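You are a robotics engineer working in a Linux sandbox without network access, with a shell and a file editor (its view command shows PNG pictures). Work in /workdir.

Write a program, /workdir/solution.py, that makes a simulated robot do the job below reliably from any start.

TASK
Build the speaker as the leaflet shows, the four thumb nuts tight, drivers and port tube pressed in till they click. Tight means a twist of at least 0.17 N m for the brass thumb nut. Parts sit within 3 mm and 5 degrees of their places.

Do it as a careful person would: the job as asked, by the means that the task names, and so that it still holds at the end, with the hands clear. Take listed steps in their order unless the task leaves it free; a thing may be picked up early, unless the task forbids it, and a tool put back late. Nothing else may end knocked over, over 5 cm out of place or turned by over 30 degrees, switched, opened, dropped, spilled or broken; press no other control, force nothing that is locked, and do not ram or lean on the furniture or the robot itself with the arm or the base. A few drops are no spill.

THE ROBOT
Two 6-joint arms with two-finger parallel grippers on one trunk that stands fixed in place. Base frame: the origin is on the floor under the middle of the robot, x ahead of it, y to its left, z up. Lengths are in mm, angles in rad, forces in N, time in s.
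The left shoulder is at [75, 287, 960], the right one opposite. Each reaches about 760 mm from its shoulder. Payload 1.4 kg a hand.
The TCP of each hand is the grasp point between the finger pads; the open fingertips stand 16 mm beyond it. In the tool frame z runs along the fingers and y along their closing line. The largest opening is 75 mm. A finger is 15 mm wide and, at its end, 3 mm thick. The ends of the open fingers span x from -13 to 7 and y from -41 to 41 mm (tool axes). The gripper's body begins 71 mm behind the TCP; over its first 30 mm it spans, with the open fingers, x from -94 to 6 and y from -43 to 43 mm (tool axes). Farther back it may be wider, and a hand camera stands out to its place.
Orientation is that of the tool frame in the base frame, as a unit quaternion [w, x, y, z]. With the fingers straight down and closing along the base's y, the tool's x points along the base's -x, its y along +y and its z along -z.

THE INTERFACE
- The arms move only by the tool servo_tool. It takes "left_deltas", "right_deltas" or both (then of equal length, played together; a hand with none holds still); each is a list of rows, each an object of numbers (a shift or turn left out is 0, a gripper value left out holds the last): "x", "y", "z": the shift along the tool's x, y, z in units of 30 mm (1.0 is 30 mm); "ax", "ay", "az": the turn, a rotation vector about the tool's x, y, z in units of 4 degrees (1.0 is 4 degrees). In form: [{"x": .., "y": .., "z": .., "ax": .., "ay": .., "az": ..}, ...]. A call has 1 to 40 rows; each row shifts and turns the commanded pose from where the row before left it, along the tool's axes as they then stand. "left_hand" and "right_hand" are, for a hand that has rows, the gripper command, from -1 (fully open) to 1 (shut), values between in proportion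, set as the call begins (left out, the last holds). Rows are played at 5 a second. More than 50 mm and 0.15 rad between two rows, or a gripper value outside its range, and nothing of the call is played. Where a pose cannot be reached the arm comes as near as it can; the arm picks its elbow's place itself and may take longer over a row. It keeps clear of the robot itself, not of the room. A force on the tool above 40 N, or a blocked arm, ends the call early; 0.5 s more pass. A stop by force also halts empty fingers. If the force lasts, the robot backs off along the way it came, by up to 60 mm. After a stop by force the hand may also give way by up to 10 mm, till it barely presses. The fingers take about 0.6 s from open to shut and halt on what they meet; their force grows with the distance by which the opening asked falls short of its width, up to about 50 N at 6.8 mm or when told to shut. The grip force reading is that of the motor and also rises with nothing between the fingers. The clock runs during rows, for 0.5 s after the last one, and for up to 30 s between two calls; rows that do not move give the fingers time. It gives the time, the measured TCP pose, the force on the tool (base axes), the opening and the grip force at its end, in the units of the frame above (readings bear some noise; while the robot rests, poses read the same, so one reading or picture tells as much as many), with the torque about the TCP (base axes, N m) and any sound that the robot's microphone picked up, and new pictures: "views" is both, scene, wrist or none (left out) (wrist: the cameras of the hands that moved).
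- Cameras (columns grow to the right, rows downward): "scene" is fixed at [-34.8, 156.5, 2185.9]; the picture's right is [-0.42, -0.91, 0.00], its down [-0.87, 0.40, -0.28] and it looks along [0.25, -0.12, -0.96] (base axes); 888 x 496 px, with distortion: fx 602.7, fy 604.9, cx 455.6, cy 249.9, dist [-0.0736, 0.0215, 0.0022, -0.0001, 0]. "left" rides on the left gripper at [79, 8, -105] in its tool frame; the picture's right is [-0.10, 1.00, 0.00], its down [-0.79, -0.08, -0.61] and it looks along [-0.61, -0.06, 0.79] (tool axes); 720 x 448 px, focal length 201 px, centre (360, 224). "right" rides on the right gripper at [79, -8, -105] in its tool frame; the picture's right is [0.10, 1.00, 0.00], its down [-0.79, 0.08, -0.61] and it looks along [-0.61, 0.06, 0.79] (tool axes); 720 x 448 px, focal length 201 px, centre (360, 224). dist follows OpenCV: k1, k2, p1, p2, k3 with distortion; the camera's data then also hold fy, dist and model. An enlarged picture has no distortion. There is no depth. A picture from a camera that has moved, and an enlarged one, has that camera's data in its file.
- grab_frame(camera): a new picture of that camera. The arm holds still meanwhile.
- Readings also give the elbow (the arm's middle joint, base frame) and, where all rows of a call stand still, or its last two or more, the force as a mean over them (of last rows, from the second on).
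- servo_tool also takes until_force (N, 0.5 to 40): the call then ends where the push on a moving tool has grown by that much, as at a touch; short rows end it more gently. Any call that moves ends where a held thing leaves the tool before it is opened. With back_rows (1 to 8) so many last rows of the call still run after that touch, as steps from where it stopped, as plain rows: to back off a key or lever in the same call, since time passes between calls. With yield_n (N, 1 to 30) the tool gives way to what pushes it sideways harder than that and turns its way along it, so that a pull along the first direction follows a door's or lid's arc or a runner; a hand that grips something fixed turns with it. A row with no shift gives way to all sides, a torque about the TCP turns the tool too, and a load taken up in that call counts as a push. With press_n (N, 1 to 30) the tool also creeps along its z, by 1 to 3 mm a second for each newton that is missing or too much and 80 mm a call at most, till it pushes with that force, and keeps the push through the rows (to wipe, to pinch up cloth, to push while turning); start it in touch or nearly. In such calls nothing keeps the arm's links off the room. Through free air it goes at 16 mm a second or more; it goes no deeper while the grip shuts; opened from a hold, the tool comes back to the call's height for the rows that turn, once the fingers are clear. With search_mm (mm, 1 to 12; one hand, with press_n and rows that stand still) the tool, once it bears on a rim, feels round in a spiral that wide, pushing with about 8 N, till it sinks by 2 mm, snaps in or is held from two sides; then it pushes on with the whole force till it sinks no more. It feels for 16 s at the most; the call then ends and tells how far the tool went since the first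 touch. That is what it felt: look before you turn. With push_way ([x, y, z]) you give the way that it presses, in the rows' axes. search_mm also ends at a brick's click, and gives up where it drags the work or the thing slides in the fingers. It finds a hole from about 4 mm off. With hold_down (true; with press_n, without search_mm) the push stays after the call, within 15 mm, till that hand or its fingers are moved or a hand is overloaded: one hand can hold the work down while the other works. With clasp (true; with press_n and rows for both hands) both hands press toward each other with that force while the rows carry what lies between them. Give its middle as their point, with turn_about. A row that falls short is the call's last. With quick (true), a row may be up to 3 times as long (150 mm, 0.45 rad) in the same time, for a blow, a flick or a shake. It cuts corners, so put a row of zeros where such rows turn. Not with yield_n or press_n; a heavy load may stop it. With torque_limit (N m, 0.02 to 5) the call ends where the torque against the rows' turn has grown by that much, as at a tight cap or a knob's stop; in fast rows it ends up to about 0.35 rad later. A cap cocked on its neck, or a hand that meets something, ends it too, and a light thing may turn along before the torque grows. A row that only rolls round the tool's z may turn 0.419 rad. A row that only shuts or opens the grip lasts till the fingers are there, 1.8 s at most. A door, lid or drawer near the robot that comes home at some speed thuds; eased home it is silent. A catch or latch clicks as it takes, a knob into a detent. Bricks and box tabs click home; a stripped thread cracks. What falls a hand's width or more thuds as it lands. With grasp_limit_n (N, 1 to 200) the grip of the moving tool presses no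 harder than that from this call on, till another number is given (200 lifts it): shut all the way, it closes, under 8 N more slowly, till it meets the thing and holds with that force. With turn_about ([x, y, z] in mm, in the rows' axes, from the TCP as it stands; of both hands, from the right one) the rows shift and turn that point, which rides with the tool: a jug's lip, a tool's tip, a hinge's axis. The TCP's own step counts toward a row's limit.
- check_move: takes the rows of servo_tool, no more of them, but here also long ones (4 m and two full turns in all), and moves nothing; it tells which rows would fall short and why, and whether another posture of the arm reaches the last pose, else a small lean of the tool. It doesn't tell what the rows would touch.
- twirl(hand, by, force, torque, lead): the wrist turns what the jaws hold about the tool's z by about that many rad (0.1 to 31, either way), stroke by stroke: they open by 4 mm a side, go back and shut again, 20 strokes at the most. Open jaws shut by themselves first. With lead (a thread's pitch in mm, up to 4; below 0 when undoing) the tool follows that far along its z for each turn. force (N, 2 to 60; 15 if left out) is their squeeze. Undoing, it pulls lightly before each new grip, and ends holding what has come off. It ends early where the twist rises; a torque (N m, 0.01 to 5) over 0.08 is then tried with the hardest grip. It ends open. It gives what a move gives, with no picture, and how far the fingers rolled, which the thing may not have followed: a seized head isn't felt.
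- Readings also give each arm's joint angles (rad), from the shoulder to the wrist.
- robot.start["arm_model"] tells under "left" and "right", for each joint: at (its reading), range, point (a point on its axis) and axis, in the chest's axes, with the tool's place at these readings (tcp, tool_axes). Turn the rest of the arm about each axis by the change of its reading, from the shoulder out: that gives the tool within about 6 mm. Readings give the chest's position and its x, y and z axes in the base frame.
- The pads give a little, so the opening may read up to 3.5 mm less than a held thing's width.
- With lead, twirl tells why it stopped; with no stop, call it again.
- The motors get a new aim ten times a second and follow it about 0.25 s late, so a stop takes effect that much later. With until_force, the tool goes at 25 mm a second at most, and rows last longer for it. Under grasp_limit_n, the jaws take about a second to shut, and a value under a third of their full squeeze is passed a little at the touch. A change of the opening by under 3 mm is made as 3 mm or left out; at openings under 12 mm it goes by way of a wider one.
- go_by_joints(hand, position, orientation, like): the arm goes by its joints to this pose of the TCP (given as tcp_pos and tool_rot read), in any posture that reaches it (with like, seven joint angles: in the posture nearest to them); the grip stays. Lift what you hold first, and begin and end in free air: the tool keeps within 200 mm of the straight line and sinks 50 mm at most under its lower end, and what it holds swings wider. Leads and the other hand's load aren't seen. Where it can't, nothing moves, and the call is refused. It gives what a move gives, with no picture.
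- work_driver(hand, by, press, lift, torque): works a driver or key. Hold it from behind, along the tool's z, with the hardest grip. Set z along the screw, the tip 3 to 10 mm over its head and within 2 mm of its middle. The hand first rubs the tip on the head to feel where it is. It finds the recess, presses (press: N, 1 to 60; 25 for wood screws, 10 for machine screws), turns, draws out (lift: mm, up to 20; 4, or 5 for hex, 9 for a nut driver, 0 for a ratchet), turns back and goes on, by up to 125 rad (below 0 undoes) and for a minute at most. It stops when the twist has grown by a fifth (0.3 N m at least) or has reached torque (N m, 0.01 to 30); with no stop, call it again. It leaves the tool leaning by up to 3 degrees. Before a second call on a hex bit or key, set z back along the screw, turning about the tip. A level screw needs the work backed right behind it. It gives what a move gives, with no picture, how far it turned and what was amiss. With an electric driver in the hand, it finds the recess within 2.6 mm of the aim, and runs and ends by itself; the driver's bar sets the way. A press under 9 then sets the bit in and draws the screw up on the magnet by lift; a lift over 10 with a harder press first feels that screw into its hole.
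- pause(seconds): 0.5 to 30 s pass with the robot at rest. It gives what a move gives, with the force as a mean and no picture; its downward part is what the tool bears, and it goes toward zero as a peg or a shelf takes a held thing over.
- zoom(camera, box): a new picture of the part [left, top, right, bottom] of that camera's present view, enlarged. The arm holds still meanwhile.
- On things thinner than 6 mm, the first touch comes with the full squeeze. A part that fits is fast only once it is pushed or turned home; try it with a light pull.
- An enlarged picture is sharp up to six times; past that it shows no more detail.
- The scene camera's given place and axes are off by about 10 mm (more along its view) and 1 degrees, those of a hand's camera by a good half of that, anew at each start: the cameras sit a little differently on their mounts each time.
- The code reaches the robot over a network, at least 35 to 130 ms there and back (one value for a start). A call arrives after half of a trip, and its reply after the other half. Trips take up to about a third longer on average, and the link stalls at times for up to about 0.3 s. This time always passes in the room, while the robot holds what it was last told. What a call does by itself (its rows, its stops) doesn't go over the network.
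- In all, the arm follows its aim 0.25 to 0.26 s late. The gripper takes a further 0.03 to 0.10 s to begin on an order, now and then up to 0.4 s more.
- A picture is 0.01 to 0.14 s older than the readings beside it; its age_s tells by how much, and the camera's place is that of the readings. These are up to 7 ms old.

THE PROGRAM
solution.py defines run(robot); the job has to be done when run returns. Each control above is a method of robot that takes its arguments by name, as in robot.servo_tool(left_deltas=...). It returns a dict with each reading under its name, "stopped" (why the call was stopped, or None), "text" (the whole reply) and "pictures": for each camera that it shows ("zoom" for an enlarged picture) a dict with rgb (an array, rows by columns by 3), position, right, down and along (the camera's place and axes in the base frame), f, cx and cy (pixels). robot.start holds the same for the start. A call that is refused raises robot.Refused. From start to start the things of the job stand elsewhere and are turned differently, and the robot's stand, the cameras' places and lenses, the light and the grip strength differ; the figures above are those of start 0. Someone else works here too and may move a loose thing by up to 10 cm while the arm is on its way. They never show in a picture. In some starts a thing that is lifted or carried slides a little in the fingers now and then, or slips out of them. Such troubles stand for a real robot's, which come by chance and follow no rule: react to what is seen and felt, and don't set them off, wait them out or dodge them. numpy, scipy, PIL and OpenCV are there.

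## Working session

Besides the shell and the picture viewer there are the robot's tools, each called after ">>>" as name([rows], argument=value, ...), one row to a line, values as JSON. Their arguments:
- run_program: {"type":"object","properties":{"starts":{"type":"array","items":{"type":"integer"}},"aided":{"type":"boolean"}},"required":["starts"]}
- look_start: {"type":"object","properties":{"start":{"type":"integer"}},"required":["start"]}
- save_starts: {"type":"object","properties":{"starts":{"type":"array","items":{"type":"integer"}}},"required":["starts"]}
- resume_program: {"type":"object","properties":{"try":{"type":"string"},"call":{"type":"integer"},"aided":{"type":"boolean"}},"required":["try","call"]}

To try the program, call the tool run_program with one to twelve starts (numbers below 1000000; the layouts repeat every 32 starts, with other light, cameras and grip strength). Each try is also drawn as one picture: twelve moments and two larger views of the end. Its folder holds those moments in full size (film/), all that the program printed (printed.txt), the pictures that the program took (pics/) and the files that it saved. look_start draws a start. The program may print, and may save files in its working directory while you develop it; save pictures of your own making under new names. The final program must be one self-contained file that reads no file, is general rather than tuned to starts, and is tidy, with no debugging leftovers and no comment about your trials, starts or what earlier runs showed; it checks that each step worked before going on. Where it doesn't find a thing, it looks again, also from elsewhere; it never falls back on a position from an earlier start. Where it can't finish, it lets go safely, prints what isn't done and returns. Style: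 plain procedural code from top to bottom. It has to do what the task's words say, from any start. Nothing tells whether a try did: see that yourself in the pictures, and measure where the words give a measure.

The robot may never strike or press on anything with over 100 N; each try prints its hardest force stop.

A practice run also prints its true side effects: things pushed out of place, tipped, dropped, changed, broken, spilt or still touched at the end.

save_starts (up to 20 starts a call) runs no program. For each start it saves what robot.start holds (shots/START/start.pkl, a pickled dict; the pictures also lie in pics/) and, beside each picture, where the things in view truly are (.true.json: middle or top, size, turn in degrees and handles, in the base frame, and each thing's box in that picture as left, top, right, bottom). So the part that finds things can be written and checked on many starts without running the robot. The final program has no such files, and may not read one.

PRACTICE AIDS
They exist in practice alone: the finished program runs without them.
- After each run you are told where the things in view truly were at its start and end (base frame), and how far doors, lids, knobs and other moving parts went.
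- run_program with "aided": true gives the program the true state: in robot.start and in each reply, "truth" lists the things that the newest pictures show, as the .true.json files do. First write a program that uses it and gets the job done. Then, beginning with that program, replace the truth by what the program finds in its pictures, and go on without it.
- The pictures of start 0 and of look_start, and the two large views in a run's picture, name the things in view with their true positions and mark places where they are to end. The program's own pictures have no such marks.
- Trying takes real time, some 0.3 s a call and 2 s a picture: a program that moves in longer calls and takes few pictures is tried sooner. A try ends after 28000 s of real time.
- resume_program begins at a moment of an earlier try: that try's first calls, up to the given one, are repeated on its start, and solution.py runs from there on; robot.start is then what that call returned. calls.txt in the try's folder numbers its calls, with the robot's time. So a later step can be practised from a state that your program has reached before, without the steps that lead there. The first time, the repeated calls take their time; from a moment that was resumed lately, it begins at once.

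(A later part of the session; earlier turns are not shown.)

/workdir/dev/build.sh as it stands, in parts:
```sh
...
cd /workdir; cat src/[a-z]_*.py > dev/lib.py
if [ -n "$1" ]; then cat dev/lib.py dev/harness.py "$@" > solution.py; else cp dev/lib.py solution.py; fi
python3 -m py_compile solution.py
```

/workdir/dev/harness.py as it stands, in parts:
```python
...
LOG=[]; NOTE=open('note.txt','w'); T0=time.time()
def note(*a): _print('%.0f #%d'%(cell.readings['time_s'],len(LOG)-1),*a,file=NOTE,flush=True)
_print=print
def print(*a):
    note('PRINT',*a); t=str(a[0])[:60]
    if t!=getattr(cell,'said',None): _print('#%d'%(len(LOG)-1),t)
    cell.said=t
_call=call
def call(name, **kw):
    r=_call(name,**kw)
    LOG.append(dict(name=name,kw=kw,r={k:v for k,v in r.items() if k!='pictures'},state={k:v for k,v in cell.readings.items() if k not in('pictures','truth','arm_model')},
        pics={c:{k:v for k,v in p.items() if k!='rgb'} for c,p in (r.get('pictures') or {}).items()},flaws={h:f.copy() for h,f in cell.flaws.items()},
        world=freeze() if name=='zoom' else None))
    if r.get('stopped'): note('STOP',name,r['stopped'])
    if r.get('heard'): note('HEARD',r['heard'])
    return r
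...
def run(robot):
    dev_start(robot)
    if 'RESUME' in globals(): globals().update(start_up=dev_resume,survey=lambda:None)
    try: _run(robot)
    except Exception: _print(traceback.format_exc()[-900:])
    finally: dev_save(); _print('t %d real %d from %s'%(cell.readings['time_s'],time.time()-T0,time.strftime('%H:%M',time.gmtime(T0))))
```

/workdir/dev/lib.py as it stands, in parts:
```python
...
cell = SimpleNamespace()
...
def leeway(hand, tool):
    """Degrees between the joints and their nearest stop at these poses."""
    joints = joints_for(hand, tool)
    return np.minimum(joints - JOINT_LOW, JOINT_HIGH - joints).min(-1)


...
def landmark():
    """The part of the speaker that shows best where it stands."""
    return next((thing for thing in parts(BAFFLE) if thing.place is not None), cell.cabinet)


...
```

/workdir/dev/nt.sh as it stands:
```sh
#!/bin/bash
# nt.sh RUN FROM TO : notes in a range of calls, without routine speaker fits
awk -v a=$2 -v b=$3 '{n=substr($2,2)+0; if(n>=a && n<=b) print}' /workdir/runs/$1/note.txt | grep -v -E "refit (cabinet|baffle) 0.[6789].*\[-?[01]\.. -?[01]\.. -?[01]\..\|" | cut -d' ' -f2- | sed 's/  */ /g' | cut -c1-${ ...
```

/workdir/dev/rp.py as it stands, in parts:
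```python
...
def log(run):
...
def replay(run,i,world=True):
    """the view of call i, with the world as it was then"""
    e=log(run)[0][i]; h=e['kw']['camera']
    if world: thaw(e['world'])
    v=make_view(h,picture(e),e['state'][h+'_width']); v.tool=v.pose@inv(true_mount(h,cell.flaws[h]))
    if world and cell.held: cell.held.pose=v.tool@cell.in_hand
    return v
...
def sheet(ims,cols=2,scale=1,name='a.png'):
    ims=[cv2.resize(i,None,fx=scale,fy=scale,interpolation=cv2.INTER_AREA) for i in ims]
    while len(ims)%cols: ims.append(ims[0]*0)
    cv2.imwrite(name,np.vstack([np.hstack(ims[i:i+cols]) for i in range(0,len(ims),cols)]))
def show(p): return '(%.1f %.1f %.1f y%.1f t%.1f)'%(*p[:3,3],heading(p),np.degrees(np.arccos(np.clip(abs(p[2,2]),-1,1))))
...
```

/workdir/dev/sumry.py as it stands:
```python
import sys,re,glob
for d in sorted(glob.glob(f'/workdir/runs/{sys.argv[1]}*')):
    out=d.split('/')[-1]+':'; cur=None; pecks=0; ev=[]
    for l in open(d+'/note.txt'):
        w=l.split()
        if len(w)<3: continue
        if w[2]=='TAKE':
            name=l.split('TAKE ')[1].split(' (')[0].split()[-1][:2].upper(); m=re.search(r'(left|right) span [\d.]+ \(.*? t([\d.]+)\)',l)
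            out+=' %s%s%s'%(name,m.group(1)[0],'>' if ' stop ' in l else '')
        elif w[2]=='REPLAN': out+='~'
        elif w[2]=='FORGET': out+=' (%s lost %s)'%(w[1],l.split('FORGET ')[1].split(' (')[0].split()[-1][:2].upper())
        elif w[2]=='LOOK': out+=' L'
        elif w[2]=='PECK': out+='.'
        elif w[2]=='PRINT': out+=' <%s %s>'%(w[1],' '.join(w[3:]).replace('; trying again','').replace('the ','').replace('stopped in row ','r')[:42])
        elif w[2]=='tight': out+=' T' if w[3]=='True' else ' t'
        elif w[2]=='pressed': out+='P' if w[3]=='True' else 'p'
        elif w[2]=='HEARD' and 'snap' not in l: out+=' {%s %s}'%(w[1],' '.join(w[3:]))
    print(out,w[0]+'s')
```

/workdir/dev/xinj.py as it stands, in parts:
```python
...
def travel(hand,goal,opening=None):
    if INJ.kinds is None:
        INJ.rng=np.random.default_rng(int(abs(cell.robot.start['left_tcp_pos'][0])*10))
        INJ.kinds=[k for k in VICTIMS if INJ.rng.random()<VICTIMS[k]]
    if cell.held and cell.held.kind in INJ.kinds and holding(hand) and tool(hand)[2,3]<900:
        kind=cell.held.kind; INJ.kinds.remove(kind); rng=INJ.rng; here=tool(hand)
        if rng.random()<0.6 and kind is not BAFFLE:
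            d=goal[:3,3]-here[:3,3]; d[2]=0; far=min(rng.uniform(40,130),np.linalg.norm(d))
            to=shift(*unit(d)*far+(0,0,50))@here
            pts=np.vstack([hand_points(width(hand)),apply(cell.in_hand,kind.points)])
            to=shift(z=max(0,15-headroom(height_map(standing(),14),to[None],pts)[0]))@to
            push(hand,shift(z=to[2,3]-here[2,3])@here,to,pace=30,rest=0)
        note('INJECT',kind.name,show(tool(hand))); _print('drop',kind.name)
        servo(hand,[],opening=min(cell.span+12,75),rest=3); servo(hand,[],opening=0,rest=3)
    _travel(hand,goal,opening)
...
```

>>> run_program(starts=[66,75,79,64,81,83,85,87])

```text
start 66: the program ran to its end; ended at 2789 s after 948 calls; force stops 0; side effects: none; picture: runs/033_start66/film.png
truly, at the start (base frame, mm): speaker cabinet middle [430.0, 79.0, 794.0], turned 173.0 degrees; crossover middle [399.0, 278.0, 765.0], turned 77.0 degrees; window brace middle [416.0, 478.0, 782.0], turned -93.0 degrees; damping pad middle [328.0, 494.0, 768.0], turned 135.0 degrees; damping pad middle [324.0, 376.0, 768.0], turned 171.0 degrees; speaker baffle middle [530.0, 388.0, 768.0], turned -93.0 degrees; woofer middle [521.0, -181.0, 768.0], turned -175.0 degrees; woofer middle [320.0, -379.0, 768.0], turned -130.0 degrees; tweeter middle [472.0, -67.0, 753.0], turned -76.0 degrees; port tube middle [521.0, -327.0, 765.0], turned 30.0 degrees; brass thumb nut middle [376.0, -181.0, 755.0], turned 179.0 degrees; brass thumb nut middle [437.0, -177.0, 755.0], turned -31.0 degrees; brass thumb nut middle [369.0, -304.0, 755.0], turned -99.0 degrees; brass thumb nut middle [561.0, -272.0, 755.0], turned 135.0 degrees; cabinet parts board middle [442.0, 392.0, 753.0], turned -93.0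 degrees; driver parts board middle [444.0, -285.0, 746.0], turned -95.0 degrees
truly, at the end (base frame, mm): speaker cabinet middle [370.0, 93.0, 794.0], turned -120.0 degrees; crossover middle [388.0, 125.0, 769.0], turned -120.0 degrees; window brace middle [548.0, 156.0, 774.0], turned 140.0 degrees; damping pad middle [340.0, 43.0, 775.0], turned 60.0 degrees; damping pad middle [412.0, 168.0, 775.0], turned 62.0 degrees; speaker baffle middle [365.0, 86.0, 831.0], turned -120.0 degrees; woofer middle [406.0, 158.0, 826.0], turned -79.0 degrees; woofer middle [350.0, 59.0, 826.0], turned 102.0 degrees; tweeter middle [378.0, 109.0, 833.0], turned 104.0 degrees; port tube middle [319.0, 6.0, 820.0], turned 58.0 degrees; brass thumb nut middle [339.0, -42.0, 850.0], turned 171.0 degrees; brass thumb nut middle [393.0, 213.0, 850.0], turned -172.0 degrees; brass thumb nut middle [269.0, -2.0, 850.0], turned -110.0 degrees; brass thumb nut middle [462.0, 174.0, 850.0], turned 9.0 degrees; cabinet parts board middle [442.0, 392.0, 753.0], turned -92.0 degrees
drop crossover
#54 the crossover is not in the hand; trying again
#115 the damping pad is off its place; trying again
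drop window brace
#190 the window brace is not in the hand; trying again
#201 the window brace is not where it seemed to be; trying again
#330 DEFEAT it did not work in 14 attempts
drop thumb nut
#366 the thumb nut is not in the hand; trying again
drop tweeter
#610 the tweeter is not in the hand; trying again
#621 the tweeter is not where it seemed to be; trying again
drop port tube
#713 the port tube is not in the hand; trying again
#767 the port tube is off its place; trying again
#787 the port tube was missed; trying again
#798 the port tube is not where it seemed to be; trying again
#941 DEFEAT it did not work in 14 attempts
#943 DEFEAT a port tube was not found
#948 Not done: window brace, thumb nut, thumb nut, thumb nut, thu
t 2789 real 2834 from 20:59

start 75: the program ran to its end; ended at 2017 s after 989 calls; force stops 0; side effects: none; picture: runs/033_start75/film.png
truly, at the start (base frame, mm): speaker cabinet middle [507.0, 21.0, 794.0], turned 160.0 degrees; crossover middle [518.0, 280.0, 770.0], turned 157.0 degrees; window brace middle [511.0, 409.0, 782.0], turned -91.0 degrees; damping pad middle [434.0, 371.0, 768.0], turned -15.0 degrees; damping pad middle [428.0, 296.0, 768.0], turned -144.0 degrees; speaker baffle middle [627.0, 321.0, 768.0], turned -91.0 degrees; woofer middle [635.0, -182.0, 768.0], turned -90.0 degrees; woofer middle [578.0, -363.0, 768.0], turned 76.0 degrees; tweeter middle [478.0, -152.0, 761.0], turned 172.0 degrees; port tube middle [430.0, -344.0, 765.0], turned 49.0 degrees; brass thumb nut middle [473.0, -221.0, 755.0], turned -38.0 degrees; brass thumb nut middle [415.0, -209.0, 755.0], turned 155.0 degrees; brass thumb nut middle [376.0, -410.0, 747.0], turned 77.0 degrees; brass thumb nut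 middle [655.0, -371.0, 755.0], turned -55.0 degrees; driver parts board middle [545.0, -262.0, 746.0], turned -90.0 degrees; cabinet parts board middle [539.0, 323.0, 753.0], turned -91.0 degrees
truly, at the end (base frame, mm): speaker cabinet middle [416.0, 40.0, 794.0], turned -90.0 degrees; crossover middle [416.0, 77.0, 769.0], turned -90.0 degrees; window brace middle [416.0, 35.0, 789.0], turned -180.0 degrees; damping pad middle [415.0, -18.0, 775.0], turned -90.0 degrees; damping pad middle [416.0, 126.0, 775.0], turned 90.0 degrees; speaker baffle middle [416.0, 33.0, 831.0], turned -90.0 degrees; woofer middle [416.0, 116.0, 826.0], turned -46.0 degrees; woofer middle [416.0, 2.0, 826.0], turned 151.0 degrees; tweeter middle [473.0, -154.0, 761.0], turned 172.0 degrees; port tube middle [416.0, -59.0, 819.0], turned -150.0 degrees; brass thumb nut middle [376.0, 156.0, 850.0], turned 51.0 degrees; brass thumb nut middle [456.0, -92.0, 850.0], turned -174.0 degrees; brass thumb nut middle [377.0, -92.0, 850.0], turned 97.0 degrees; brass thumb nut middle [456.0, 156.0, 850.0], turned -8.0 degrees
drop crossover
#56 the crossover is not in the hand; trying again
drop damping pad
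#96 the damping pad is not in the hand; trying again
#128 the damping pad is off its place; trying again
#187 something is in the way at the window brace; trying again
drop window brace
#201 the window brace is not in the hand; trying again
#211 the window brace is not where it seemed to be; trying again
drop thumb nut
#286 the thumb nut is not in the hand; trying again
#523 the thumb nut does not go in; trying again
drop tweeter
#832 the tweeter is not in the hand; trying again
#843 the tweeter is not where it seemed to be; trying again
#873 a place is out of reach; trying again
#897 DEFEAT it did not work in 14 attempts
#899 a place is out of reach; trying again
#938 DEFEAT it did not work in 14 attempts
#989 Not done: thumb nut, thumb nut, thumb nut, thumb nut, tweete
t 2016 real 2042 from 20:59

start 79: the program ran to its end; ended at 9973 s after 3785 calls; force stops 0; side effects: none; picture: runs/033_start79/film.png
truly, at the start (base frame, mm): speaker cabinet middle [581.0, 53.0, 794.0], turned -89.0 degrees; crossover middle [476.0, 261.0, 765.0], turned -141.0 degrees; window brace middle [454.0, 460.0, 782.0], turned -86.0 degrees; damping pad middle [365.0, 445.0, 768.0], turned 124.0 degrees; damping pad middle [389.0, 374.0, 768.0], turned -106.0 degrees; speaker baffle middle [577.0, 383.0, 768.0], turned -86.0 degrees; woofer middle [585.0, -155.0, 768.0], turned -27.0 degrees; woofer middle [502.0, -363.0, 768.0], turned -23.0 degrees; tweeter middle [499.0, -161.0, 761.0], turned 128.0 degrees; port tube middle [604.0, -304.0, 765.0], turned 144.0 degrees; brass thumb nut middle [415.0, -224.0, 755.0], turned 103.0 degrees; brass thumb nut middle [398.0, -62.0, 747.0], turned 36.0 degrees; brass thumb nut middle [314.0, -290.0,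 751.0], turned -88.0 degrees; brass thumb nut middle [325.0, -242.0, 750.0], turned -16.0 degrees; driver parts board middle [495.0, -262.0, 746.0], turned -90.0 degrees; cabinet parts board middle [490.0, 377.0, 753.0], turned -86.0 degrees
truly, at the end (base frame, mm): speaker cabinet middle [439.0, 73.0, 794.0], turned -75.0 degrees; crossover middle [415.0, 151.0, 773.0], turned -10.0 degrees; window brace middle [441.0, 68.0, 789.0], turned -165.0 degrees; damping pad middle [454.0, 17.0, 775.0], turned 105.0 degrees; damping pad middle [414.0, 175.0, 805.0], turned 105.0 degrees; speaker baffle middle [441.0, 65.0, 831.0], turned -75.0 degrees; woofer middle [570.0, -161.0, 768.0], turned -28.0 degrees; woofer middle [449.0, 35.0, 826.0], turned -128.0 degrees; tweeter middle [434.0, 90.0, 833.0], turned -180.0 degrees; port tube middle [464.0, -24.0, 819.0], turned 117.0 degrees; brass thumb nut middle [370.0, 175.0, 850.0], turned -142.0 degrees; brass thumb nut middle [512.0, -44.0, 850.0], turned -53.0 degrees; brass thumb nut middle [447.0, 195.0, 850.0], turned -116.0 degrees; brass thumb nut middle [434.0, -65.0, 850.0], turned -89.0 degrees; cabinet parts board middle [490.0, 377.0, 753.0], turned -86.0 degrees
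drop crossover
#56 the crossover is not in the hand; trying again
#80 the crossover is not where it seemed to be; trying again
#167 DEFEAT a crossover was not found
#193 the damping pad is off its place; trying again
#199 the damping pad is not where it was; trying again
#208 the damping pad is not where it seemed to be; trying again
#278 the damping pad has slid in the hand; trying again
#302 the damping pad is not where it seemed to be; trying again
#336 a place is out of reach; trying again
#348 DEFEAT it did not work in 14 attempts
drop thumb nut
#521 the thumb nut is not in the hand; trying again
#696 the thumb nut is not seen at its place; trying again
drop woofer
#739 the woofer is not in the hand; trying again
#750 the woofer is not where it seemed to be; trying again
#936 the woofer does not go in; trying again
#1028 the woofer is not where it seemed to be; trying again
#1189 the woofer does not go in; trying again
#2028 the woofer has slid in the hand; trying again
#2051 DEFEAT it did not work in 14 attempts
#2157 the woofer does not go in; trying again
#2479 the woofer has slid in the hand; trying again
#2599 the woofer does not go in; trying again
#2811 the woofer has slid in the hand; trying again
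#2932 the woofer does not go in; trying again
#3397 the woofer has slid in the hand; trying again
#3607 the woofer does not go in; trying again
#3607 DEFEAT it did not work in 14 attempts
drop port tube
#3690 the port tube is not in the hand; trying again
#3785 Not done: crossover, damping pad, thumb nut, thumb nut, thum
t 9972 real 9463 from 20:59

start 64: the program ran to its end; ended at 2743 s after 1241 calls; force stops 1, the hardest at 40 N; side effects: none; picture: runs/033_start64/film.png
truly, at the start (base frame, mm): speaker cabinet middle [454.0, 78.0, 794.0], turned -23.0 degrees; crossover middle [404.0, 330.0, 770.0], turned -93.0 degrees; window brace middle [410.0, 450.0, 782.0], turned -93.0 degrees; damping pad middle [304.0, 425.0, 768.0], turned -1.0 degrees; damping pad middle [333.0, 296.0, 768.0], turned -48.0 degrees; speaker baffle middle [524.0, 359.0, 768.0], turned -93.0 degrees; woofer middle [582.0, -135.0, 768.0], turned 2.0 degrees; woofer middle [354.0, -269.0, 768.0], turned -169.0 degrees; tweeter middle [392.0, -106.0, 761.0], turned -171.0 degrees; port tube middle [560.0, -326.0, 765.0], turned 170.0 degrees; brass thumb nut middle [493.0, -85.0, 755.0], turned 40.0 degrees; brass thumb nut middle [510.0, -184.0, 755.0], turned 102.0 degrees; brass thumb nut middle [384.0, -332.0, 755.0], turned -133.0 degrees; brass thumb nut middle [445.0, -208.0, 755.0], turned -19.0 degrees; cabinet parts board middle [436.0, 363.0, 753.0], turned -93.0 degrees; driver parts board middle [445.0, -212.0, 746.0], turned -90.0 degrees
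truly, at the end (base frame, mm): speaker cabinet middle [399.0, 159.0, 794.0], turned -1.0 degrees; crossover middle [361.0, 159.0, 769.0], turned -1.0 degrees; window brace middle [405.0, 159.0, 789.0], turned -91.0 degrees; damping pad middle [312.0, 161.0, 775.0], turned -1.0 degrees; damping pad middle [456.0, 158.0, 775.0], turned 179.0 degrees; speaker baffle middle [407.0, 158.0, 831.0], turned -1.0 degrees; woofer middle [324.0, 159.0, 826.0], turned 4.0 degrees; woofer middle [438.0, 158.0, 826.0], turned -87.0 degrees; tweeter middle [381.0, 159.0, 833.0], turned -164.0 degrees; port tube middle [499.0, 157.0, 819.0], turned 178.0 degrees; brass thumb nut middle [531.0, 197.0, 850.0], turned 90.0 degrees; brass thumb nut middle [636.0, 19.0, 751.0], turned -51.0 degrees; brass thumb nut middle [649.0, 146.0, 752.0], turned -173.0 degrees; brass thumb nut middle [282.0, 120.0, 850.0], turned -35.0 degrees; cabinet parts board middle [436.0, 363.0, 753.0], turned -93.0 degrees
drop damping pad
#74 the damping pad is not in the hand; trying again
#112 the damping pad is not where it was; trying again
#267 the window brace does not go in; trying again
#313 the window brace was missed; trying again
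#323 the window brace is not where it seemed to be; trying again
#515 the thumb nut is not seen at its place; trying again
#736 stopped in row 9 (left hand): the force on the tool passed i
#816 the thumb nut is not seen at its place; trying again
#825 the thumb nut is not where it seemed to be; trying again
#832 a place is out of reach; trying again
#853 DEFEAT it did not work in 14 attempts
#859 a place is out of reach; trying again
#950 DEFEAT it did not work in 14 attempts
drop woofer
#964 the woofer is not in the hand; trying again
#975 the woofer is not where it seemed to be; trying again
#1106 stopped in row 7 (left hand): the held thing left the tool; 
#1241 Not done: thumb nut, thumb nut, thumb nut, thumb nut
t 2743 real 2641 from 20:59

start 81: the program ran to its end; ended at 3270 s after 1074 calls; force stops 0; side effects: none; picture: runs/033_start81/film.png
truly, at the start (base frame, mm): speaker cabinet middle [379.0, -23.0, 794.0], turned -79.0 degrees; crossover middle [402.0, 231.0, 768.0], turned -119.0 degrees; window brace middle [401.0, 381.0, 782.0], turned -90.0 degrees; damping pad middle [320.0, 309.0, 768.0], turned -102.0 degrees; damping pad middle [320.0, 236.0, 768.0], turned 0.0 degrees; speaker baffle middle [518.0, 295.0, 768.0], turned -90.0 degrees; woofer middle [554.0, -257.0, 768.0], turned 34.0 degrees; woofer middle [505.0, -367.0, 768.0], turned -102.0 degrees; tweeter middle [456.0, -297.0, 761.0], turned -86.0 degrees; port tube middle [358.0, -393.0, 765.0], turned -8.0 degrees; brass thumb nut middle [533.0, -150.0, 747.0], turned 40.0 degrees; brass thumb nut middle [367.0, -278.0, 755.0], turned -13.0 degrees; brass thumb nut middle [300.0, -290.0, 755.0], turned 170.0 degrees; brass thumb nut middle [574.0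, -443.0, 755.0], turned 83.0 degrees; cabinet parts board middle [430.0, 295.0, 753.0], turned -90.0 degrees; driver parts board middle [445.0, -362.0, 746.0], turned -90.0 degrees
truly, at the end (base frame, mm): speaker cabinet middle [378.0, -23.0, 794.0], turned -79.0 degrees; crossover middle [371.0, 13.0, 769.0], turned -79.0 degrees; window brace middle [380.0, -29.0, 789.0], turned -169.0 degrees; damping pad middle [361.0, 60.0, 775.0], turned 101.0 degrees; damping pad middle [389.0, -79.0, 775.0], turned -79.0 degrees; speaker baffle middle [380.0, -31.0, 831.0], turned -79.0 degrees; woofer middle [364.0, 50.0, 826.0], turned 36.0 degrees; woofer middle [386.0, -62.0, 826.0], turned -103.0 degrees; tweeter middle [452.0, -298.0, 761.0], turned -86.0 degrees; port tube middle [397.0, -122.0, 819.0], turned -17.0 degrees; brass thumb nut middle [484.0, -133.0, 747.0], turned 96.0 degrees; brass thumb nut middle [444.0, -145.0, 850.0], turned -27.0 degrees; brass thumb nut middle [317.0, 82.0, 850.0], turned 0.0 degrees; brass thumb nut middle [365.0, -161.0, 850.0], turned 127.0 degrees; cabinet parts board middle [431.0, 295.0, 753.0], turned -90.0 degrees; driver parts board middle [445.0, -362.0, 746.0], turned -90.0 degrees
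drop damping pad
#61 the damping pad is not in the hand; trying again
#114 the damping pad is not where it was; trying again
#123 the damping pad is not where it seemed to be; trying again
drop window brace
#265 the window brace is not in the hand; trying again
#275 the window brace is not where it seemed to be; trying again
drop thumb nut
#331 the thumb nut is not in the hand; trying again
#341 the thumb nut is not where it seemed to be; trying again
#678 DEFEAT a thumb nut was not found
drop woofer
#692 the woofer is not in the hand; trying again
#702 the woofer is not where it seemed to be; trying again
drop tweeter
#872 the tweeter is not in the hand; trying again
#883 the tweeter is not where it seemed to be; trying again
#976 stopped in row 5 (left hand): the arm was blocked; the comma
#985 the tweeter is not where it seemed to be; trying again
#994 DEFEAT it did not work in 14 attempts
#996 DEFEAT a tweeter was not found
drop port tube
#1008 the port tube is not in the hand; trying again
#1018 the port tube is not where it seemed to be; trying again
#1074 Not done: thumb nut, thumb nut, thumb nut, thumb nut, tweete
t 3269 real 3272 from 20:59

start 83: the program ran to its end; ended at 1841 s after 902 calls; force stops 0; side effects: none; picture: runs/033_start83/film.png
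truly, at the start (base frame, mm): speaker cabinet middle [479.0, 52.0, 794.0], turned 164.0 degrees; crossover middle [405.0, 228.0, 763.0], turned 48.0 degrees; window brace middle [465.0, 467.0, 782.0], turned -90.0 degrees; damping pad middle [381.0, 467.0, 768.0], turned 97.0 degrees; damping pad middle [397.0, 393.0, 768.0], turned -172.0 degrees; speaker baffle middle [583.0, 382.0, 768.0], turned -90.0 degrees; woofer middle [625.0, -101.0, 760.0], turned 176.0 degrees; woofer middle [535.0, -348.0, 768.0], turned 67.0 degrees; tweeter middle [670.0, -192.0, 753.0], turned 30.0 degrees; port tube middle [476.0, -237.0, 765.0], turned 167.0 degrees; brass thumb nut middle [573.0, -226.0, 755.0], turned 124.0 degrees; brass thumb nut middle [469.0, -181.0, 755.0], turned 66.0 degrees; brass thumb nut middle [639.0, -361.0, 755.0], turned -172.0 degrees; brass thumb nut middle [456.0, -313.0, 755.0], turned -115.0 degrees; cabinet parts board middle [495.0, 382.0, 753.0], turned -90.0 degrees; driver parts board middle [495.0, -262.0, 746.0], turned -90.0 degrees
truly, at the end (base frame, mm): speaker cabinet middle [353.0, 38.0, 794.0], turned -91.0 degrees; crossover middle [354.0, 74.0, 769.0], turned -92.0 degrees; window brace middle [354.0, 31.0, 789.0], turned -1.0 degrees; damping pad middle [352.0, -20.0, 775.0], turned -92.0 degrees; damping pad middle [392.0, 397.0, 768.0], turned -174.0 degrees; speaker baffle middle [353.0, 29.0, 831.0], turned -91.0 degrees; woofer middle [666.0, -44.0, 763.0], turned 8.0 degrees; woofer middle [535.0, -348.0, 768.0], turned 67.0 degrees; tweeter middle [607.0, -222.0, 761.0], turned 30.0 degrees; port tube middle [351.0, -63.0, 819.0], turned -135.0 degrees; brass thumb nut middle [390.0, -95.0, 850.0], turned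 141.0 degrees; brass thumb nut middle [316.0, 154.0, 850.0], turned -24.0 degrees; brass thumb nut middle [396.0, 153.0, 850.0], turned -112.0 degrees; brass thumb nut middle [310.0, -94.0, 850.0], turned -144.0 degrees; cabinet parts board middle [495.0, 382.0, 753.0], turned -90.0 degrees
drop damping pad
#75 the damping pad is not in the hand; trying again
#85 the damping pad is not where it seemed to be; trying again
#169 no way was found to bring a damping pad to its place; trying
#179 the damping pad is not where it seemed to be; trying again
drop window brace
#224 the window brace is not in the hand; trying again
#234 the window brace is not where it seemed to be; trying again
drop thumb nut
#373 the thumb nut is not in the hand; trying again
#408 the thumb nut is not where it seemed to be; trying again
drop woofer
#552 the woofer is not in the hand; trying again
#570 a place is out of reach; trying again
#607 DEFEAT it did not work in 14 attempts
#609 a place is out of reach; trying again
#648 DEFEAT it did not work in 14 attempts
#650 a place is out of reach; trying again
#689 DEFEAT it did not work in 14 attempts
#691 a place is out of reach; trying again
#730 DEFEAT it did not work in 14 attempts
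drop tweeter
#743 the tweeter is not in the hand; trying again
#753 the tweeter is not where it seemed to be; trying again
#770 a place is out of reach; trying again
#800 DEFEAT it did not work in 14 attempts
#802 a place is out of reach; trying again
#841 DEFEAT it did not work in 14 attempts
#902 Not done: thumb nut, thumb nut, thumb nut, thumb nut, woofer
t 1841 real 1821 from 20:59

start 85: the program ran to its end; ended at 918 s after 386 calls; force stops 0; side effects: none; picture: runs/033_start85/film.png
truly, at the start (base frame, mm): speaker cabinet middle [370.0, -79.0, 794.0], turned -178.0 degrees; crossover middle [355.0, 94.0, 767.0], turned -108.0 degrees; window brace middle [356.0, 248.0, 782.0], turned -92.0 degrees; damping pad middle [275.0, 226.0, 768.0], turned -2.0 degrees; damping pad middle [278.0, 92.0, 768.0], turned 149.0 degrees; speaker baffle middle [471.0, 158.0, 768.0], turned -92.0 degrees; woofer middle [522.0, -359.0, 768.0], turned 44.0 degrees; woofer middle [325.0, -494.0, 768.0], turned 160.0 degrees; tweeter middle [512.0, -216.0, 753.0], turned -57.0 degrees; port tube middle [377.0, -400.0, 765.0], turned -14.0 degrees; brass thumb nut middle [300.0, -286.0, 755.0], turned 7.0 degrees; brass thumb nut middle [364.0, -220.0, 747.0], turned 44.0 degrees; brass thumb nut middle [518.0, -465.0, 755.0], turned -95.0 degrees; brass thumb nut middle [248.0, -297.0, 755.0], turned -41.0 degrees; cabinet parts board middle [383.0, 162.0, 753.0], turned -92.0 degrees; driver parts board middle [395.0, -412.0, 746.0], turned -90.0 degrees
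truly, at the end (base frame, mm): speaker cabinet middle [394.0, -80.0, 794.0], turned -178.0 degrees; crossover middle [431.0, -78.0, 769.0], turned -178.0 degrees; window brace middle [388.0, -81.0, 789.0], turned -88.0 degrees; damping pad middle [335.0, -82.0, 775.0], turned 2.0 degrees; damping pad middle [478.0, -76.0, 775.0], turned -178.0 degrees; speaker baffle middle [461.0, 162.0, 768.0], turned -92.0 degrees; woofer middle [522.0, -359.0, 768.0], turned 44.0 degrees; woofer middle [325.0, -494.0, 768.0], turned 160.0 degrees; tweeter middle [512.0, -216.0, 753.0], turned -57.0 degrees; port tube middle [377.0, -400.0, 765.0], turned -14.0 degrees; brass thumb nut middle [300.0, -286.0, 755.0], turned 7.0 degrees; brass thumb nut middle [364.0, -220.0, 747.0], turned 44.0 degrees; brass thumb nut middle [518.0, -465.0, 755.0], turned -95.0 degrees; brass thumb nut middle [248.0, -297.0, 755.0], turned -41.0 degrees; driver parts board middle [395.0, -412.0, 746.0], turned -90.0 degrees; blue plug middle [502.0, 444.0, 747.0], turned -90.0 degrees
drop damping pad
#74 the damping pad is not in the hand; trying again
#94 the damping pad has slid in the hand; trying again
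drop baffle
#238 the baffle is not in the hand; trying again
#263 the baffle is not where it seemed to be; trying again
#383 DEFEAT it did not work in 14 attempts
#383 Giving up: it did not work in 14 attempts
#386 Not done: baffle, thumb nut, thumb nut, thumb nut, thumb nut
t 918 real 836 from 20:59

start 87: the program ran to its end; ended at 2666 s after 948 calls; force stops 0; side effects: speaker tweeter is still touched; picture: runs/033_start87/film.png
truly, at the start (base frame, mm): speaker cabinet middle [470.0, -86.0, 794.0], turned -93.0 degrees; crossover middle [404.0, 159.0, 768.0], turned -59.0 degrees; window brace middle [407.0, 310.0, 782.0], turned -89.0 degrees; damping pad middle [326.0, 266.0, 768.0], turned 84.0 degrees; damping pad middle [330.0, 164.0, 768.0], turned 1.0 degrees; speaker baffle middle [527.0, 227.0, 768.0], turned -89.0 degrees; woofer middle [337.0, -202.0, 760.0], turned 39.0 degrees; woofer middle [445.0, -522.0, 768.0], turned -9.0 degrees; tweeter middle [435.0, -296.0, 761.0], turned -130.0 degrees; port tube middle [569.0, -520.0, 765.0], turned -78.0 degrees; brass thumb nut middle [628.0, -332.0, 747.0], turned 40.0 degrees; brass thumb nut middle [507.0, -313.0, 755.0], turned -31.0 degrees; brass thumb nut middle [273.0, -427.0, 750.0], turned 22.0 degrees; brass thumb nut middle [417.0, -398.0, 755.0], turned -172.0 degrees; cabinet parts board middle [439.0, 226.0, 753.0], turned -89.0 degrees; driver parts board middle [443.0, -412.0, 746.0], turned -90.0 degrees
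truly, at the end (base frame, mm): speaker cabinet middle [391.0, -69.0, 794.0], turned -73.0 degrees; crossover middle [389.0, -36.0, 773.0], turned 57.0 degrees; window brace middle [394.0, -75.0, 789.0], turned -163.0 degrees; damping pad middle [408.0, -126.0, 775.0], turned -73.0 degrees; damping pad middle [367.0, 13.0, 775.0], turned 107.0 degrees; speaker baffle middle [393.0, -76.0, 831.0], turned -73.0 degrees; woofer middle [402.0, -106.0, 826.0], turned 75.0 degrees; woofer middle [369.0, 3.0, 826.0], turned 42.0 degrees; tweeter middle [102.0, -61.0, 158.0], turned -44.0 degrees; port tube middle [420.0, -164.0, 819.0], turned -5.0 degrees; brass thumb nut middle [396.0, 54.0, 850.0], turned 99.0 degrees; brass thumb nut middle [468.0, -184.0, 850.0], turned 82.0 degrees; brass thumb nut middle [391.0, -207.0, 850.0], turned -122.0 degrees; brass thumb nut middle [320.0, 30.0, 850.0], turned -68.0 degrees; driver parts board middle [443.0, -412.0, 746.0], turned -90.0 degrees; cabinet parts board middle [439.0, 226.0, 753.0], turned -89.0 degrees
drop crossover
#56 the crossover is not in the hand; trying again
#83 the crossover is not where it seemed to be; trying again
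#185 DEFEAT a crossover was not found
drop window brace
#256 the window brace is not in the hand; trying again
drop thumb nut
#339 the thumb nut is not in the hand; trying again
drop woofer
#489 the woofer is not in the hand; trying again
#500 the woofer is not where it seemed to be; trying again
#580 no way was found to bring a woofer to its place; trying agai
#591 the woofer is not where it seemed to be; trying again
drop tweeter
#740 the tweeter is not in the hand; trying again
#750 the tweeter is not where it seemed to be; trying again
#850 DEFEAT it did not work in 14 attempts
#852 DEFEAT a tweeter was not found
drop port tube
#866 the port tube is not in the hand; trying again
#948 Not done: crossover, thumb nut, thumb nut, thumb nut, thumb 
t 2666 real 2801 from 20:59
```

```bash
cd /workdir/dev && python3 - <<'E'
s=open('harness.py').read()
s=s.replace("""    note('PRINT',*a); t=str(a[0])[:60]
    if t!=getattr(cell,'said',None): _print('#%d'%(len(LOG)-1),t)
    cell.said=t
""","""    note('PRINT',*a)
    if str(a[0]).startswith(('The','Not','Giv')): _print(str(a[0])[:70])
""").replace("    r=_call(name,**kw)\n","    if time.time()-T0>LIMIT: raise RuntimeError('dev limit')\n    r=_call(name,**kw)\n").replace("LOG=[];","LIMIT=3000; LOG=[];").replace("_print(traceback.format_exc()[-900:])","_print(traceback.format_exc()[-300:]); note(traceback.format_exc())")
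open('harness.py','w').write(s)
s=open('xinj.py').read().replace("; _print('drop',kind.name)",""); open('xinj.py','w').write(s)
E
./nt.sh 033_start66 186 240 150; echo; ./nt.sh 033_start75 828 880 150
```

```text
#186 taken F [-0.4 -0.1 -0.4] T [ 0. -0.05 0.01] w 8.5 g 53.7 
#186 INJECT window brace (416.5 478.0 858.6 y-92.1 t6.7)
#190 PRINT the window brace is not in the hand; trying again
#190 GET CLEAR F [ 1.3 -0.2 1.2] T [0. 0. 0.05] w 0.0 g 37.1 
#190 FORGET window brace (373.6 86.3 883.2 y-29.4 t0.4)
#193 LOOK AGAIN
#194 FOUND window brace (343.9 -130.9 755.2 y-2.3 t47.4)
#194 missing []
#194 CHECKPOINT fill window brace real 456 cpu 85
#194 INSPECT window brace (343.9 -130.9 755.2 y-2.3 t47.4)
#201 refit window brace 0.14 n27 [3.4 5.7 3.1|-0.0 0.2 -0.1]
#201 refit window brace 0.27 n57 [0.3 -1.2 1.1|-1.9 0.7 -0.4]
#201 refit window brace 0.33 n54 [0.5 2.8 -0.7|0.0 0.2 -0.3]
#201 FORGET window brace (343.9 -130.9 755.2 y0.0 t0.0)
#201 PRINT the window brace is not where it seemed to be; trying again
#201 GET CLEAR F [-0.6 -0.2 0.7] T [-0.01 0.02 0.02] w 59.6 g 0.1 
#203 LOOK AGAIN
#204 refit thumb nut 0.86 n80 [-5.3 -1.7 -0.3|0.0 0.0 -0.0]
#204 FOUND window brace (289.4 -47.0 759.3 y57.1 t88.5)
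#204 missing []
#204 CHECKPOINT fill window brace real 530 cpu 112
#204 INSPECT window brace (289.4 -47.0 759.3 y57.1 t88.5)
#210 refit window brace 0.17 n25 [-3.6 2.1 0.7|0.5 -0.3 -0.6]
#210 refit window brace 0.16 n14 [1.3 3.4 2.1|-0.9 0.5 -0.2]
#210 refit window brace 0.65 n62 [-0.6 1.4 -1.1|0.2 0.6 0.6]
#210 FORGET window brace (289.4 -47.0 759.3 y0.0 t0.0)
#210 PRINT the window brace is not where it seemed to be; trying again
#210 GET CLEAR F [-0.5 0.3 0.6] T [ 0. 0.02 -0.01] w 59.6 g 0.1 
#212 LOOK AGAIN
#213 FOUND window brace (279.1 110.1 771.1 y96.3 t10.6)
#213 missing []
#213 CHECKPOINT fill window brace real 597 cpu 131
#213 INSPECT window brace (279.1 110.1 771.1 y96.3 t10.6)
#220 refit window brace 0.14 n23 [-0.3 0.2 -0.2|-0.6 0.3 0.7]
#220 refit window brace 0.22 n36 [-0.1 -0.1 0.3|-0.1 -0.5 -0.2]
#220 refit window brace 0.41 n68 [0.1 0.1 0.2|0.3 0.0 0.2]
#220 FORGET window brace (279.1 110.1 771.1 y0.0 t0.0)
#220 PRINT the window brace is not where it seemed to be; trying again
#220 GET CLEAR F [-0.6 0.3 0.6] T [0.01 0.01 0.01] w 60.5 g 0.1 
#222 LOOK AGAIN
#223 FOUND window brace (366.0 -94.7 743.9 y60.4 t49.9)
#223 missing []
#223 CHECKPOINT fill window brace real 663 cpu 154
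#223 INSPECT window brace (366.0 -94.7 743.9 y60.4 t49.9)
#231 refit window brace 0.23 n31 [-8.0 -6.1 -0.3|0.6 0.3 -0.3]
#231 refit window brace 0.22 n48 [-0.4 1.0 0.5|-0.1 -0.2 -0.2]
#231 refit window brace 0.33 n61 [3.9 -1.2 -0.3|0.3 0.1 -0.5]
#231 FORGET window brace (366.0 -94.7 743.9 y0.0 t0.0)
#231 PRINT the window brace is not where it seemed to be; trying again
#231 GET CLEAR F [0.1 0.1 0.2] T [-0.03 0.03 -0.03] w 59.6 g 0.0 
#233 LOOK AGAIN
#234 FOUND window brace (407.4 23.5 761.0 y62.2 t36.4)
#234 missing []
#234 CHECKPOINT fill window brace real 765 cpu 188
#234 INSPECT window brace (407.4 23.5 761.0 y62.2 t36.4)

#828 taken F [-1.1 0.5 -1.7] T [ 0.02 -0.07 -0.03] w 40.6 g 51.5 
#828 INJECT tweeter (461.1 -165.1 822.4 y-72.3 t22.8)
#832 PRINT the tweeter is not in the hand; trying again
#832 GET CLEAR F [ 0.5 -0.6 1. ] T [-0.03 0. -0.01] w 0.0 g 39.2 
#832 FORGET tweeter (404.7 53.4 895.0 y60.0 t1.0)
#835 LOOK AGAIN
#836 FOUND tweeter (391.0 68.5 876.6 y5.6 t3.7)
#836 missing []
#836 CHECKPOINT fill tweeter real 1765 cpu 179
#836 INSPECT tweeter (391.0 68.5 876.6 y5.6 t3.7)
#843 refit tweeter 0.18 n19 [4.8 3.6 -3.0|0.2 -0.2 -0.0]
#843 refit tweeter 0.13 n14 [2.3 -2.6 1.1|0.7 -0.3 -0.3]
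#843 refit tweeter 0.27 n46 [2.7 3.6 3.6|2.0 2.0 1.9]
#843 FORGET tweeter (390.6 67.8 876.6 y0.0 t0.0)
#843 PRINT the tweeter is not where it seemed to be; trying again
#843 GET CLEAR F [ 3.4 -1.1 1.7] T [ 0.01 -0.01 0.02] w 60.1 g 0.0 
#845 LOOK AGAIN
#846 FOUND tweeter (400.4 143.6 880.4 y1.4 t3.3)
#846 missing []
#846 CHECKPOINT fill tweeter real 1801 cpu 190
#846 INSPECT tweeter (400.4 143.6 880.4 y1.4 t3.3)
#852 refit tweeter 0.12 n12 [0.2 0.8 0.1|-0.1 -0.1 0.1]
#852 refit tweeter 0.16 n17 [2.0 0.8 -0.9|0.0 -0.0 -0.1]
#852 refit tweeter 0.45 n86 [0.0 -0.1 0.1|-0.1 -0.0 -0.0]
#852 FORGET tweeter (400.2 144.3 880.4 y0.0 t0.0)
#852 PRINT the tweeter is not where it seemed to be; trying again
#852 GET CLEAR F [-0.8 -0.2 0.4] T [-0.01 -0.01 -0.01] w 60.1 g 0.0 
#854 LOOK AGAIN
#855 FOUND tweeter (402.4 109.1 876.0 y177.3 t17.0)
#855 missing []
#855 CHECKPOINT fill tweeter real 1833 cpu 201
#855 INSPECT tweeter (402.4 109.1 876.0 y177.3 t17.0)
#861 refit tweeter 0.20 n22 [0.7 -3.5 2.2|0.9 -0.1 0.0]
#861 refit tweeter 0.16 n18 [7.2 -0.4 0.4|-0.3 -0.5 0.0]
#861 refit tweeter 0.50 n55 [-0.0 0.5 0.4|0.2 0.0 0.0]
#861 FORGET tweeter (406.3 109.4 876.6 y0.0 t0.0)
#861 PRINT the tweeter is not where it seemed to be; trying again
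#861 GET CLEAR F [ 2.8 -0.7 2.4] T [0.04 0.06 0.04] w 60.1 g 0.1 
#863 LOOK AGAIN
#864 FOUND tweeter (404.5 133.2 842.2 y-90.5 t23.1)
#864 missing []
#864 CHECKPOINT fill tweeter real 1863 cpu 210
#864 INSPECT tweeter (404.5 133.2 842.2 y-90.5 t23.1)
#870 refit tweeter 0.12 n12 [-7.3 -6.8 -0.9|-0.1 0.2 0.0]
#870 refit tweeter 0.11 n12 [1.7 4.1 -0.1|0.1 -0.1 0.0]
#870 refit tweeter 0.47 n88 [-0.2 -0.5 2.0|-0.8 1.2 0.1]
#870 FORGET tweeter (404.6 128.0 868.1 y0.0 t0.0)
#870 PRINT the tweeter is not where it seemed to be; trying again
#870 GET CLEAR F [ 1. -1. 1.4] T [-0.01 0. 0.02] w 60.1 g 0.1 
#872 LOOK AGAIN
#873 FOUND tweeter (698.6 119.4 769.5 y1.4 t47.9)
#873 missing []
#873 CHECKPOINT fill tweeter real 1891 cpu 220
#873 INSPECT tweeter (698.6 119.4 769.5 y1.4 t47.9)
#873 PRINT a place is out of reach; trying again
#873 GET CLEAR F [-0.4 0.6 0.2] T [ 0.01 -0.01 -0.01] w 60.1 g 0.1 
#875 LOOK AGAIN
#876 missing []
#876 CHECKPOINT fill tweeter real 1896 cpu 220
#876 INSPECT tweeter (698.6 119.4 769.5 y1.4 t47.9)
#876 PRINT a place is out of reach; trying again
#876 GET CLEAR F [ 0.3 -0.1 -1.4] T [ 0.03 -0.02 0.02] w 60.1 g 0.1 
#878 LOOK AGAIN
#879 missing []
#879 CHECKPOINT fill tweeter real 1898 cpu 220
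#879 INSPECT tweeter (698.6 119.4 769.5 y1.4 t47.9)
#879 PRINT a place is out of reach; trying again
#879 GET CLEAR F [-2.4 0.8 -1.4] T [ 0.02 -0.04 0.01] w 60.1 g 0.1 
```

```bash
cd /workdir/dev && python3 sumry.py 033_start64 | cut -c1-900; ./nt.sh 033_start64 455 515 120 | grep -v PECK | tail -42
```

```text
033_start64: CAl CRl. PAl <#74 damping pad is not in hand> (#74 lost PA) L PAl. PAl> (#112 lost PA) <#112 damping pad is not where it was> L PAl... BRl........................ <#267 window brace does not go in> L BRl (#281 lost BR)~ BRl> BRr> <#313 window brace was missed> (#313 lost BR) L (#323 lost BR) <#323 window brace is not where it seemed to be> L BRr> BRl........ BAl. NUl. NUr. NUr> NUl... {#512 thud} (#515 lost NU) <#515 thumb nut is not seen at its place> L NUr> NUl.. (#586 lost NU) <#586 thumb nut is not seen at its place> L NUl> NUr> NUr> NUl........... {#736 thud} <#736 r9 (left hand): force on tool passed its l> L NUl..... {#814 thud} (#816 lost NU) <#816 thumb nut is not seen at its place> L (#819 lost NU) (#825 lost NU) <#825 thumb nut is not where it seemed to be> L <#832 a place is out of reach> L <#839 a place is out of reach> L <#846 a place is out of reach> L <#853 a
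#465 refit thumb nut 0.76 n49 [-1.2 -1.3 0.6|0.6 -0.6 -0.0]
#467 let go F [2.5 1.9 1.4] T [0.01 0.04 0.04] w 22.8 g 50.1 
#471 CHECKPOINT fill thumb nut real 1099 cpu 168
#471 TAKE thumb nut (263.3 -40.4 754.6 y41.6 t0.3) left span 23.9 (266.0 -39.0 761.2 y-153.5 t14.8) merit 0.72 final (52
#474 refit thumb nut 0.77 n68 [1.7 3.7 0.1|-0.0 0.0 0.1]
#475 refit thumb nut 0.79 n61 [0.3 0.6 -1.3|0.6 2.8 1.4]
#478 taken F [ 1.3 -0.8 -1.9] T [-0.04 0.03 0.01] w 22.0 g 49.8 
#480 refit baffle 0.90 n264 [3.9 1.8 1.3|-0.2 0.1 -0.0]
#481 refit thumb nut 0.75 n44 [0.3 0.6 0.4|0.2 0.0 0.0]
#483 off [-1.6 -0.0 10.8|0.3 -0.3 -0.0] F [ 1. -0. -1.] w 22.0
#484 off [1.9 0.3 12.4|0.1 -0.3 -0.0] F [ 0. -0. 0.] w 22.0
#485 off [-0.4 1.1 7.4|0.3 -0.0 0.0] F [ 0. -0. -0.] w 21.8
#486 off [0.3 -0.4 10.8|-0.1 -0.0 0.1] F [-0. -0. 1.] w 21.8
#487 off [0.9 -0.3 3.5|-0.2 -0.1 0.1] F [ 1. -2. 2.] w 21.8
#488 off [1.0 -0.3 3.3|-0.1 -0.2 0.1] F [ 2. -2. 4.] w 21.8
#489 refit thumb nut 0.75 n43 [-0.0 0.0 -0.0|-0.0 -0.0 -0.0]
#490 off [1.2 -0.1 3.0|0.4 -0.6 -0.1] F [ 1. -3. 6.] w 21.8
#491 refit thumb nut 0.76 n43 [-0.0 -0.0 -0.0|-0.1 0.1 0.0]
#492 off [1.1 -0.1 2.7|0.5 -0.7 -0.1] F [ 3. -3. 6.] w 21.8
#493 refit thumb nut 0.75 n43 [0.0 -0.0 0.0|-0.1 -0.0 0.0]
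#495 off [-0.4 -0.3 9.5|0.0 0.2 -0.0] F [ 1. -1. 0.] w 21.8
#496 off [0.1 -0.2 3.3|-0.1 -0.1 -0.0] F [-1. 1. 0.] w 21.8
#497 off [0.2 -0.1 3.1|-0.0 -0.2 -0.0] F [ 1. -2. 4.] w 21.8
#498 refit thumb nut 0.76 n43 [-0.1 -0.0 -0.1|-0.0 0.1 0.0]
#499 off [0.2 -0.2 2.7|0.8 -0.7 -0.2] F [ 2. -2. 5.] w 21.8
#500 refit thumb nut 0.76 n43 [-0.0 -0.0 -0.1|-0.1 0.2 0.0]
#501 off [0.2 -0.0 2.4|0.8 -0.6 -0.2] F [ 2. -3. 7.] w 21.8
#502 refit thumb nut 0.75 n43 [-0.0 -0.0 -0.1|-0.0 0.0 0.0]
#504 off [-0.7 -0.5 8.8|0.3 0.1 -0.1] F [ 0. -0. -1.] w 21.8
#505 off [1.1 0.5 3.2|-0.0 -0.3 0.1] F [ 1. -1. 1.] w 21.8
#506 off [1.0 0.0 2.9|0.0 -0.4 0.0] F [ 2. -2. 3.] w 21.8
#507 refit thumb nut 0.76 n43 [-0.0 -0.0 -0.0|0.0 0.0 0.0]
#508 off [1.3 0.4 2.7|0.3 -0.6 0.0] F [ 3. -2. 5.] w 21.8
#509 refit thumb nut 0.75 n43 [-0.0 -0.0 -0.1|-0.1 0.2 0.0]
#510 off [1.3 0.2 2.3|0.5 -0.6 -0.1] F [ 2. -3. 6.] w 21.8
#510 let go F [ 2.4 -3.4 6. ] T [0. 0.15 0. ] w 21.8 g 50.2 
#512 HEARD thud
#515 refit thumb nut 0.11 n9 [2.7 1.7 -0.0|0.0 -0.0 -0.0]
#515 refit thumb nut 0.15 n13 [7.6 -1.5 -1.1|2.5 2.3 -0.2]
#515 FORGET thumb nut (528.8 120.5 859.5 y-135.2 t0.5)
#515 PRINT the thumb nut is not seen at its place; trying again
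#515 GET CLEAR F [-1.4 -0.1 -1.4] T [ 0. -0.03 0.01] w 33.9 g 0.0 
```

```bash
cd /workdir/dev && python3 - <<'E'
from rp import *
ims=[cv2.imread('../runs/033_start64/ov_%03d.jpg'%i) for i in (480,481,483,489) if glob.glob('../runs/033_start64/ov_%03d.jpg'%i)]
sheet(ims,2,0.9)
L,E=log('033_start64')
for i in (480,481,489):
    v=replay('033_start64',i); print(i,show(landmark().pose),show(v.tool),'in hand',np.round(cell.in_hand[:3,3],1),'lee',leeway(v.hand,v.tool))
print(cell.flaws['left'],cell.flaws['right'],cell.fingertips)
E
./nt.sh 033_start64 395 455 120 | grep -E "off|TAKE" | head -20
```

```text
480 (400.3 159.1 837.0 y-0.2 t0.0) (524.9 112.6 897.4 y45.0 t15.3) in hand [0.9 0.  7.4] lee 12.863094563909968
481 (404.3 160.9 838.3 y-0.2 t0.2) (524.9 112.6 897.4 y45.0 t15.3) in hand [0.9 0.  7.4] lee 12.862046361945843
489 (404.9 160.8 838.7 y-0.2 t0.3) (529.6 116.8 869.4 y45.1 t14.9) in hand [ 1.6 -0.3  7.3] lee 12.153099529903002
[-0.46 -1.21  2.43  0.63 -0.19  0.97  2.41 -5.45  9.56 12.89  0.39 -0.48 -1.62  0.07 -0.6   1.74  4.94  1.15  0.02 -0.17  0.24] [-1.16 -1.18  2.79 -2.22 -0.72  2.19  1.68 -4.07 11.75 13.61 -0.39  0.48  4.35 -0.18 -0.11 -1.36 -3.4   1.21  0.35  0.01 -0.01] {'left': array([ -4.37, -14.13, 140.26]), 'right': array([  4.88, -15.31, 138.72])}
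#395 off [-0.0 0.4 73.2|-0.0 -0.0 0.1] F [-1. 1. -0.] w 8.4
#396 off [-1.2 -0.3 60.6|-0.0 -0.0 -0.1] F [ 0. -0. 1.] w 8.4
#397 off [-1.6 0.6 0.6|0.3 0.3 -0.0] F [-0. -0. 4.] w 8.4
#402 TAKE baffle (516.9 359.7 773.4 y-92.8 t0.6) left span 17 (515.5 360.3 778.8 y177.3 t7.2) merit 0.73 final (402.2 16
#413 off [0.2 -0.8 29.2|-0.2 -0.4 0.1] F [ 1. 1. -1.] w 20.3
#414 off [-1.2 0.4 18.9|0.1 -0.0 -0.1] F [ 0. -1. -1.] w 20.3
#415 off [-0.9 0.5 0.4|0.3 0.0 -0.1] F [ 2. -0. 2.] w 20.3
#419 TAKE thumb nut (490.5 -81.6 763.6 y-2.7 t3.3) left span 23.9 (487.5 -76.1 768.7 y116.2 t32.9) merit 0.48 final (525
#431 off [0.2 -0.4 13.1|-0.1 -0.5 0.2] F [-0. -0. 0.] w 21.8
#432 off [-1.3 0.4 0.7|0.1 0.1 0.3] F [-1. -0. 0.] w 21.8
#433 off [-1.2 0.5 0.3|0.1 0.1 0.3] F [-1. 1. 3.] w 21.8
#438 TAKE thumb nut (444.4 -207.7 762.3 y-2.1 t2.9) right span 23.9 (443.6 -210.4 769.1 y-107.1 t12.1) merit 0.82 final 
#450 off [0.1 0.0 9.4|-0.3 -0.3 0.2] F [ 0. -0. 0.] w 22.7
#451 off [-0.4 0.1 1.5|-0.1 -0.2 0.2] F [-1. -2. 0.] w 22.7
#452 off [-0.1 -0.0 1.4|-0.0 -0.2 0.1] F [1. 2. 3.] w 22.7
```

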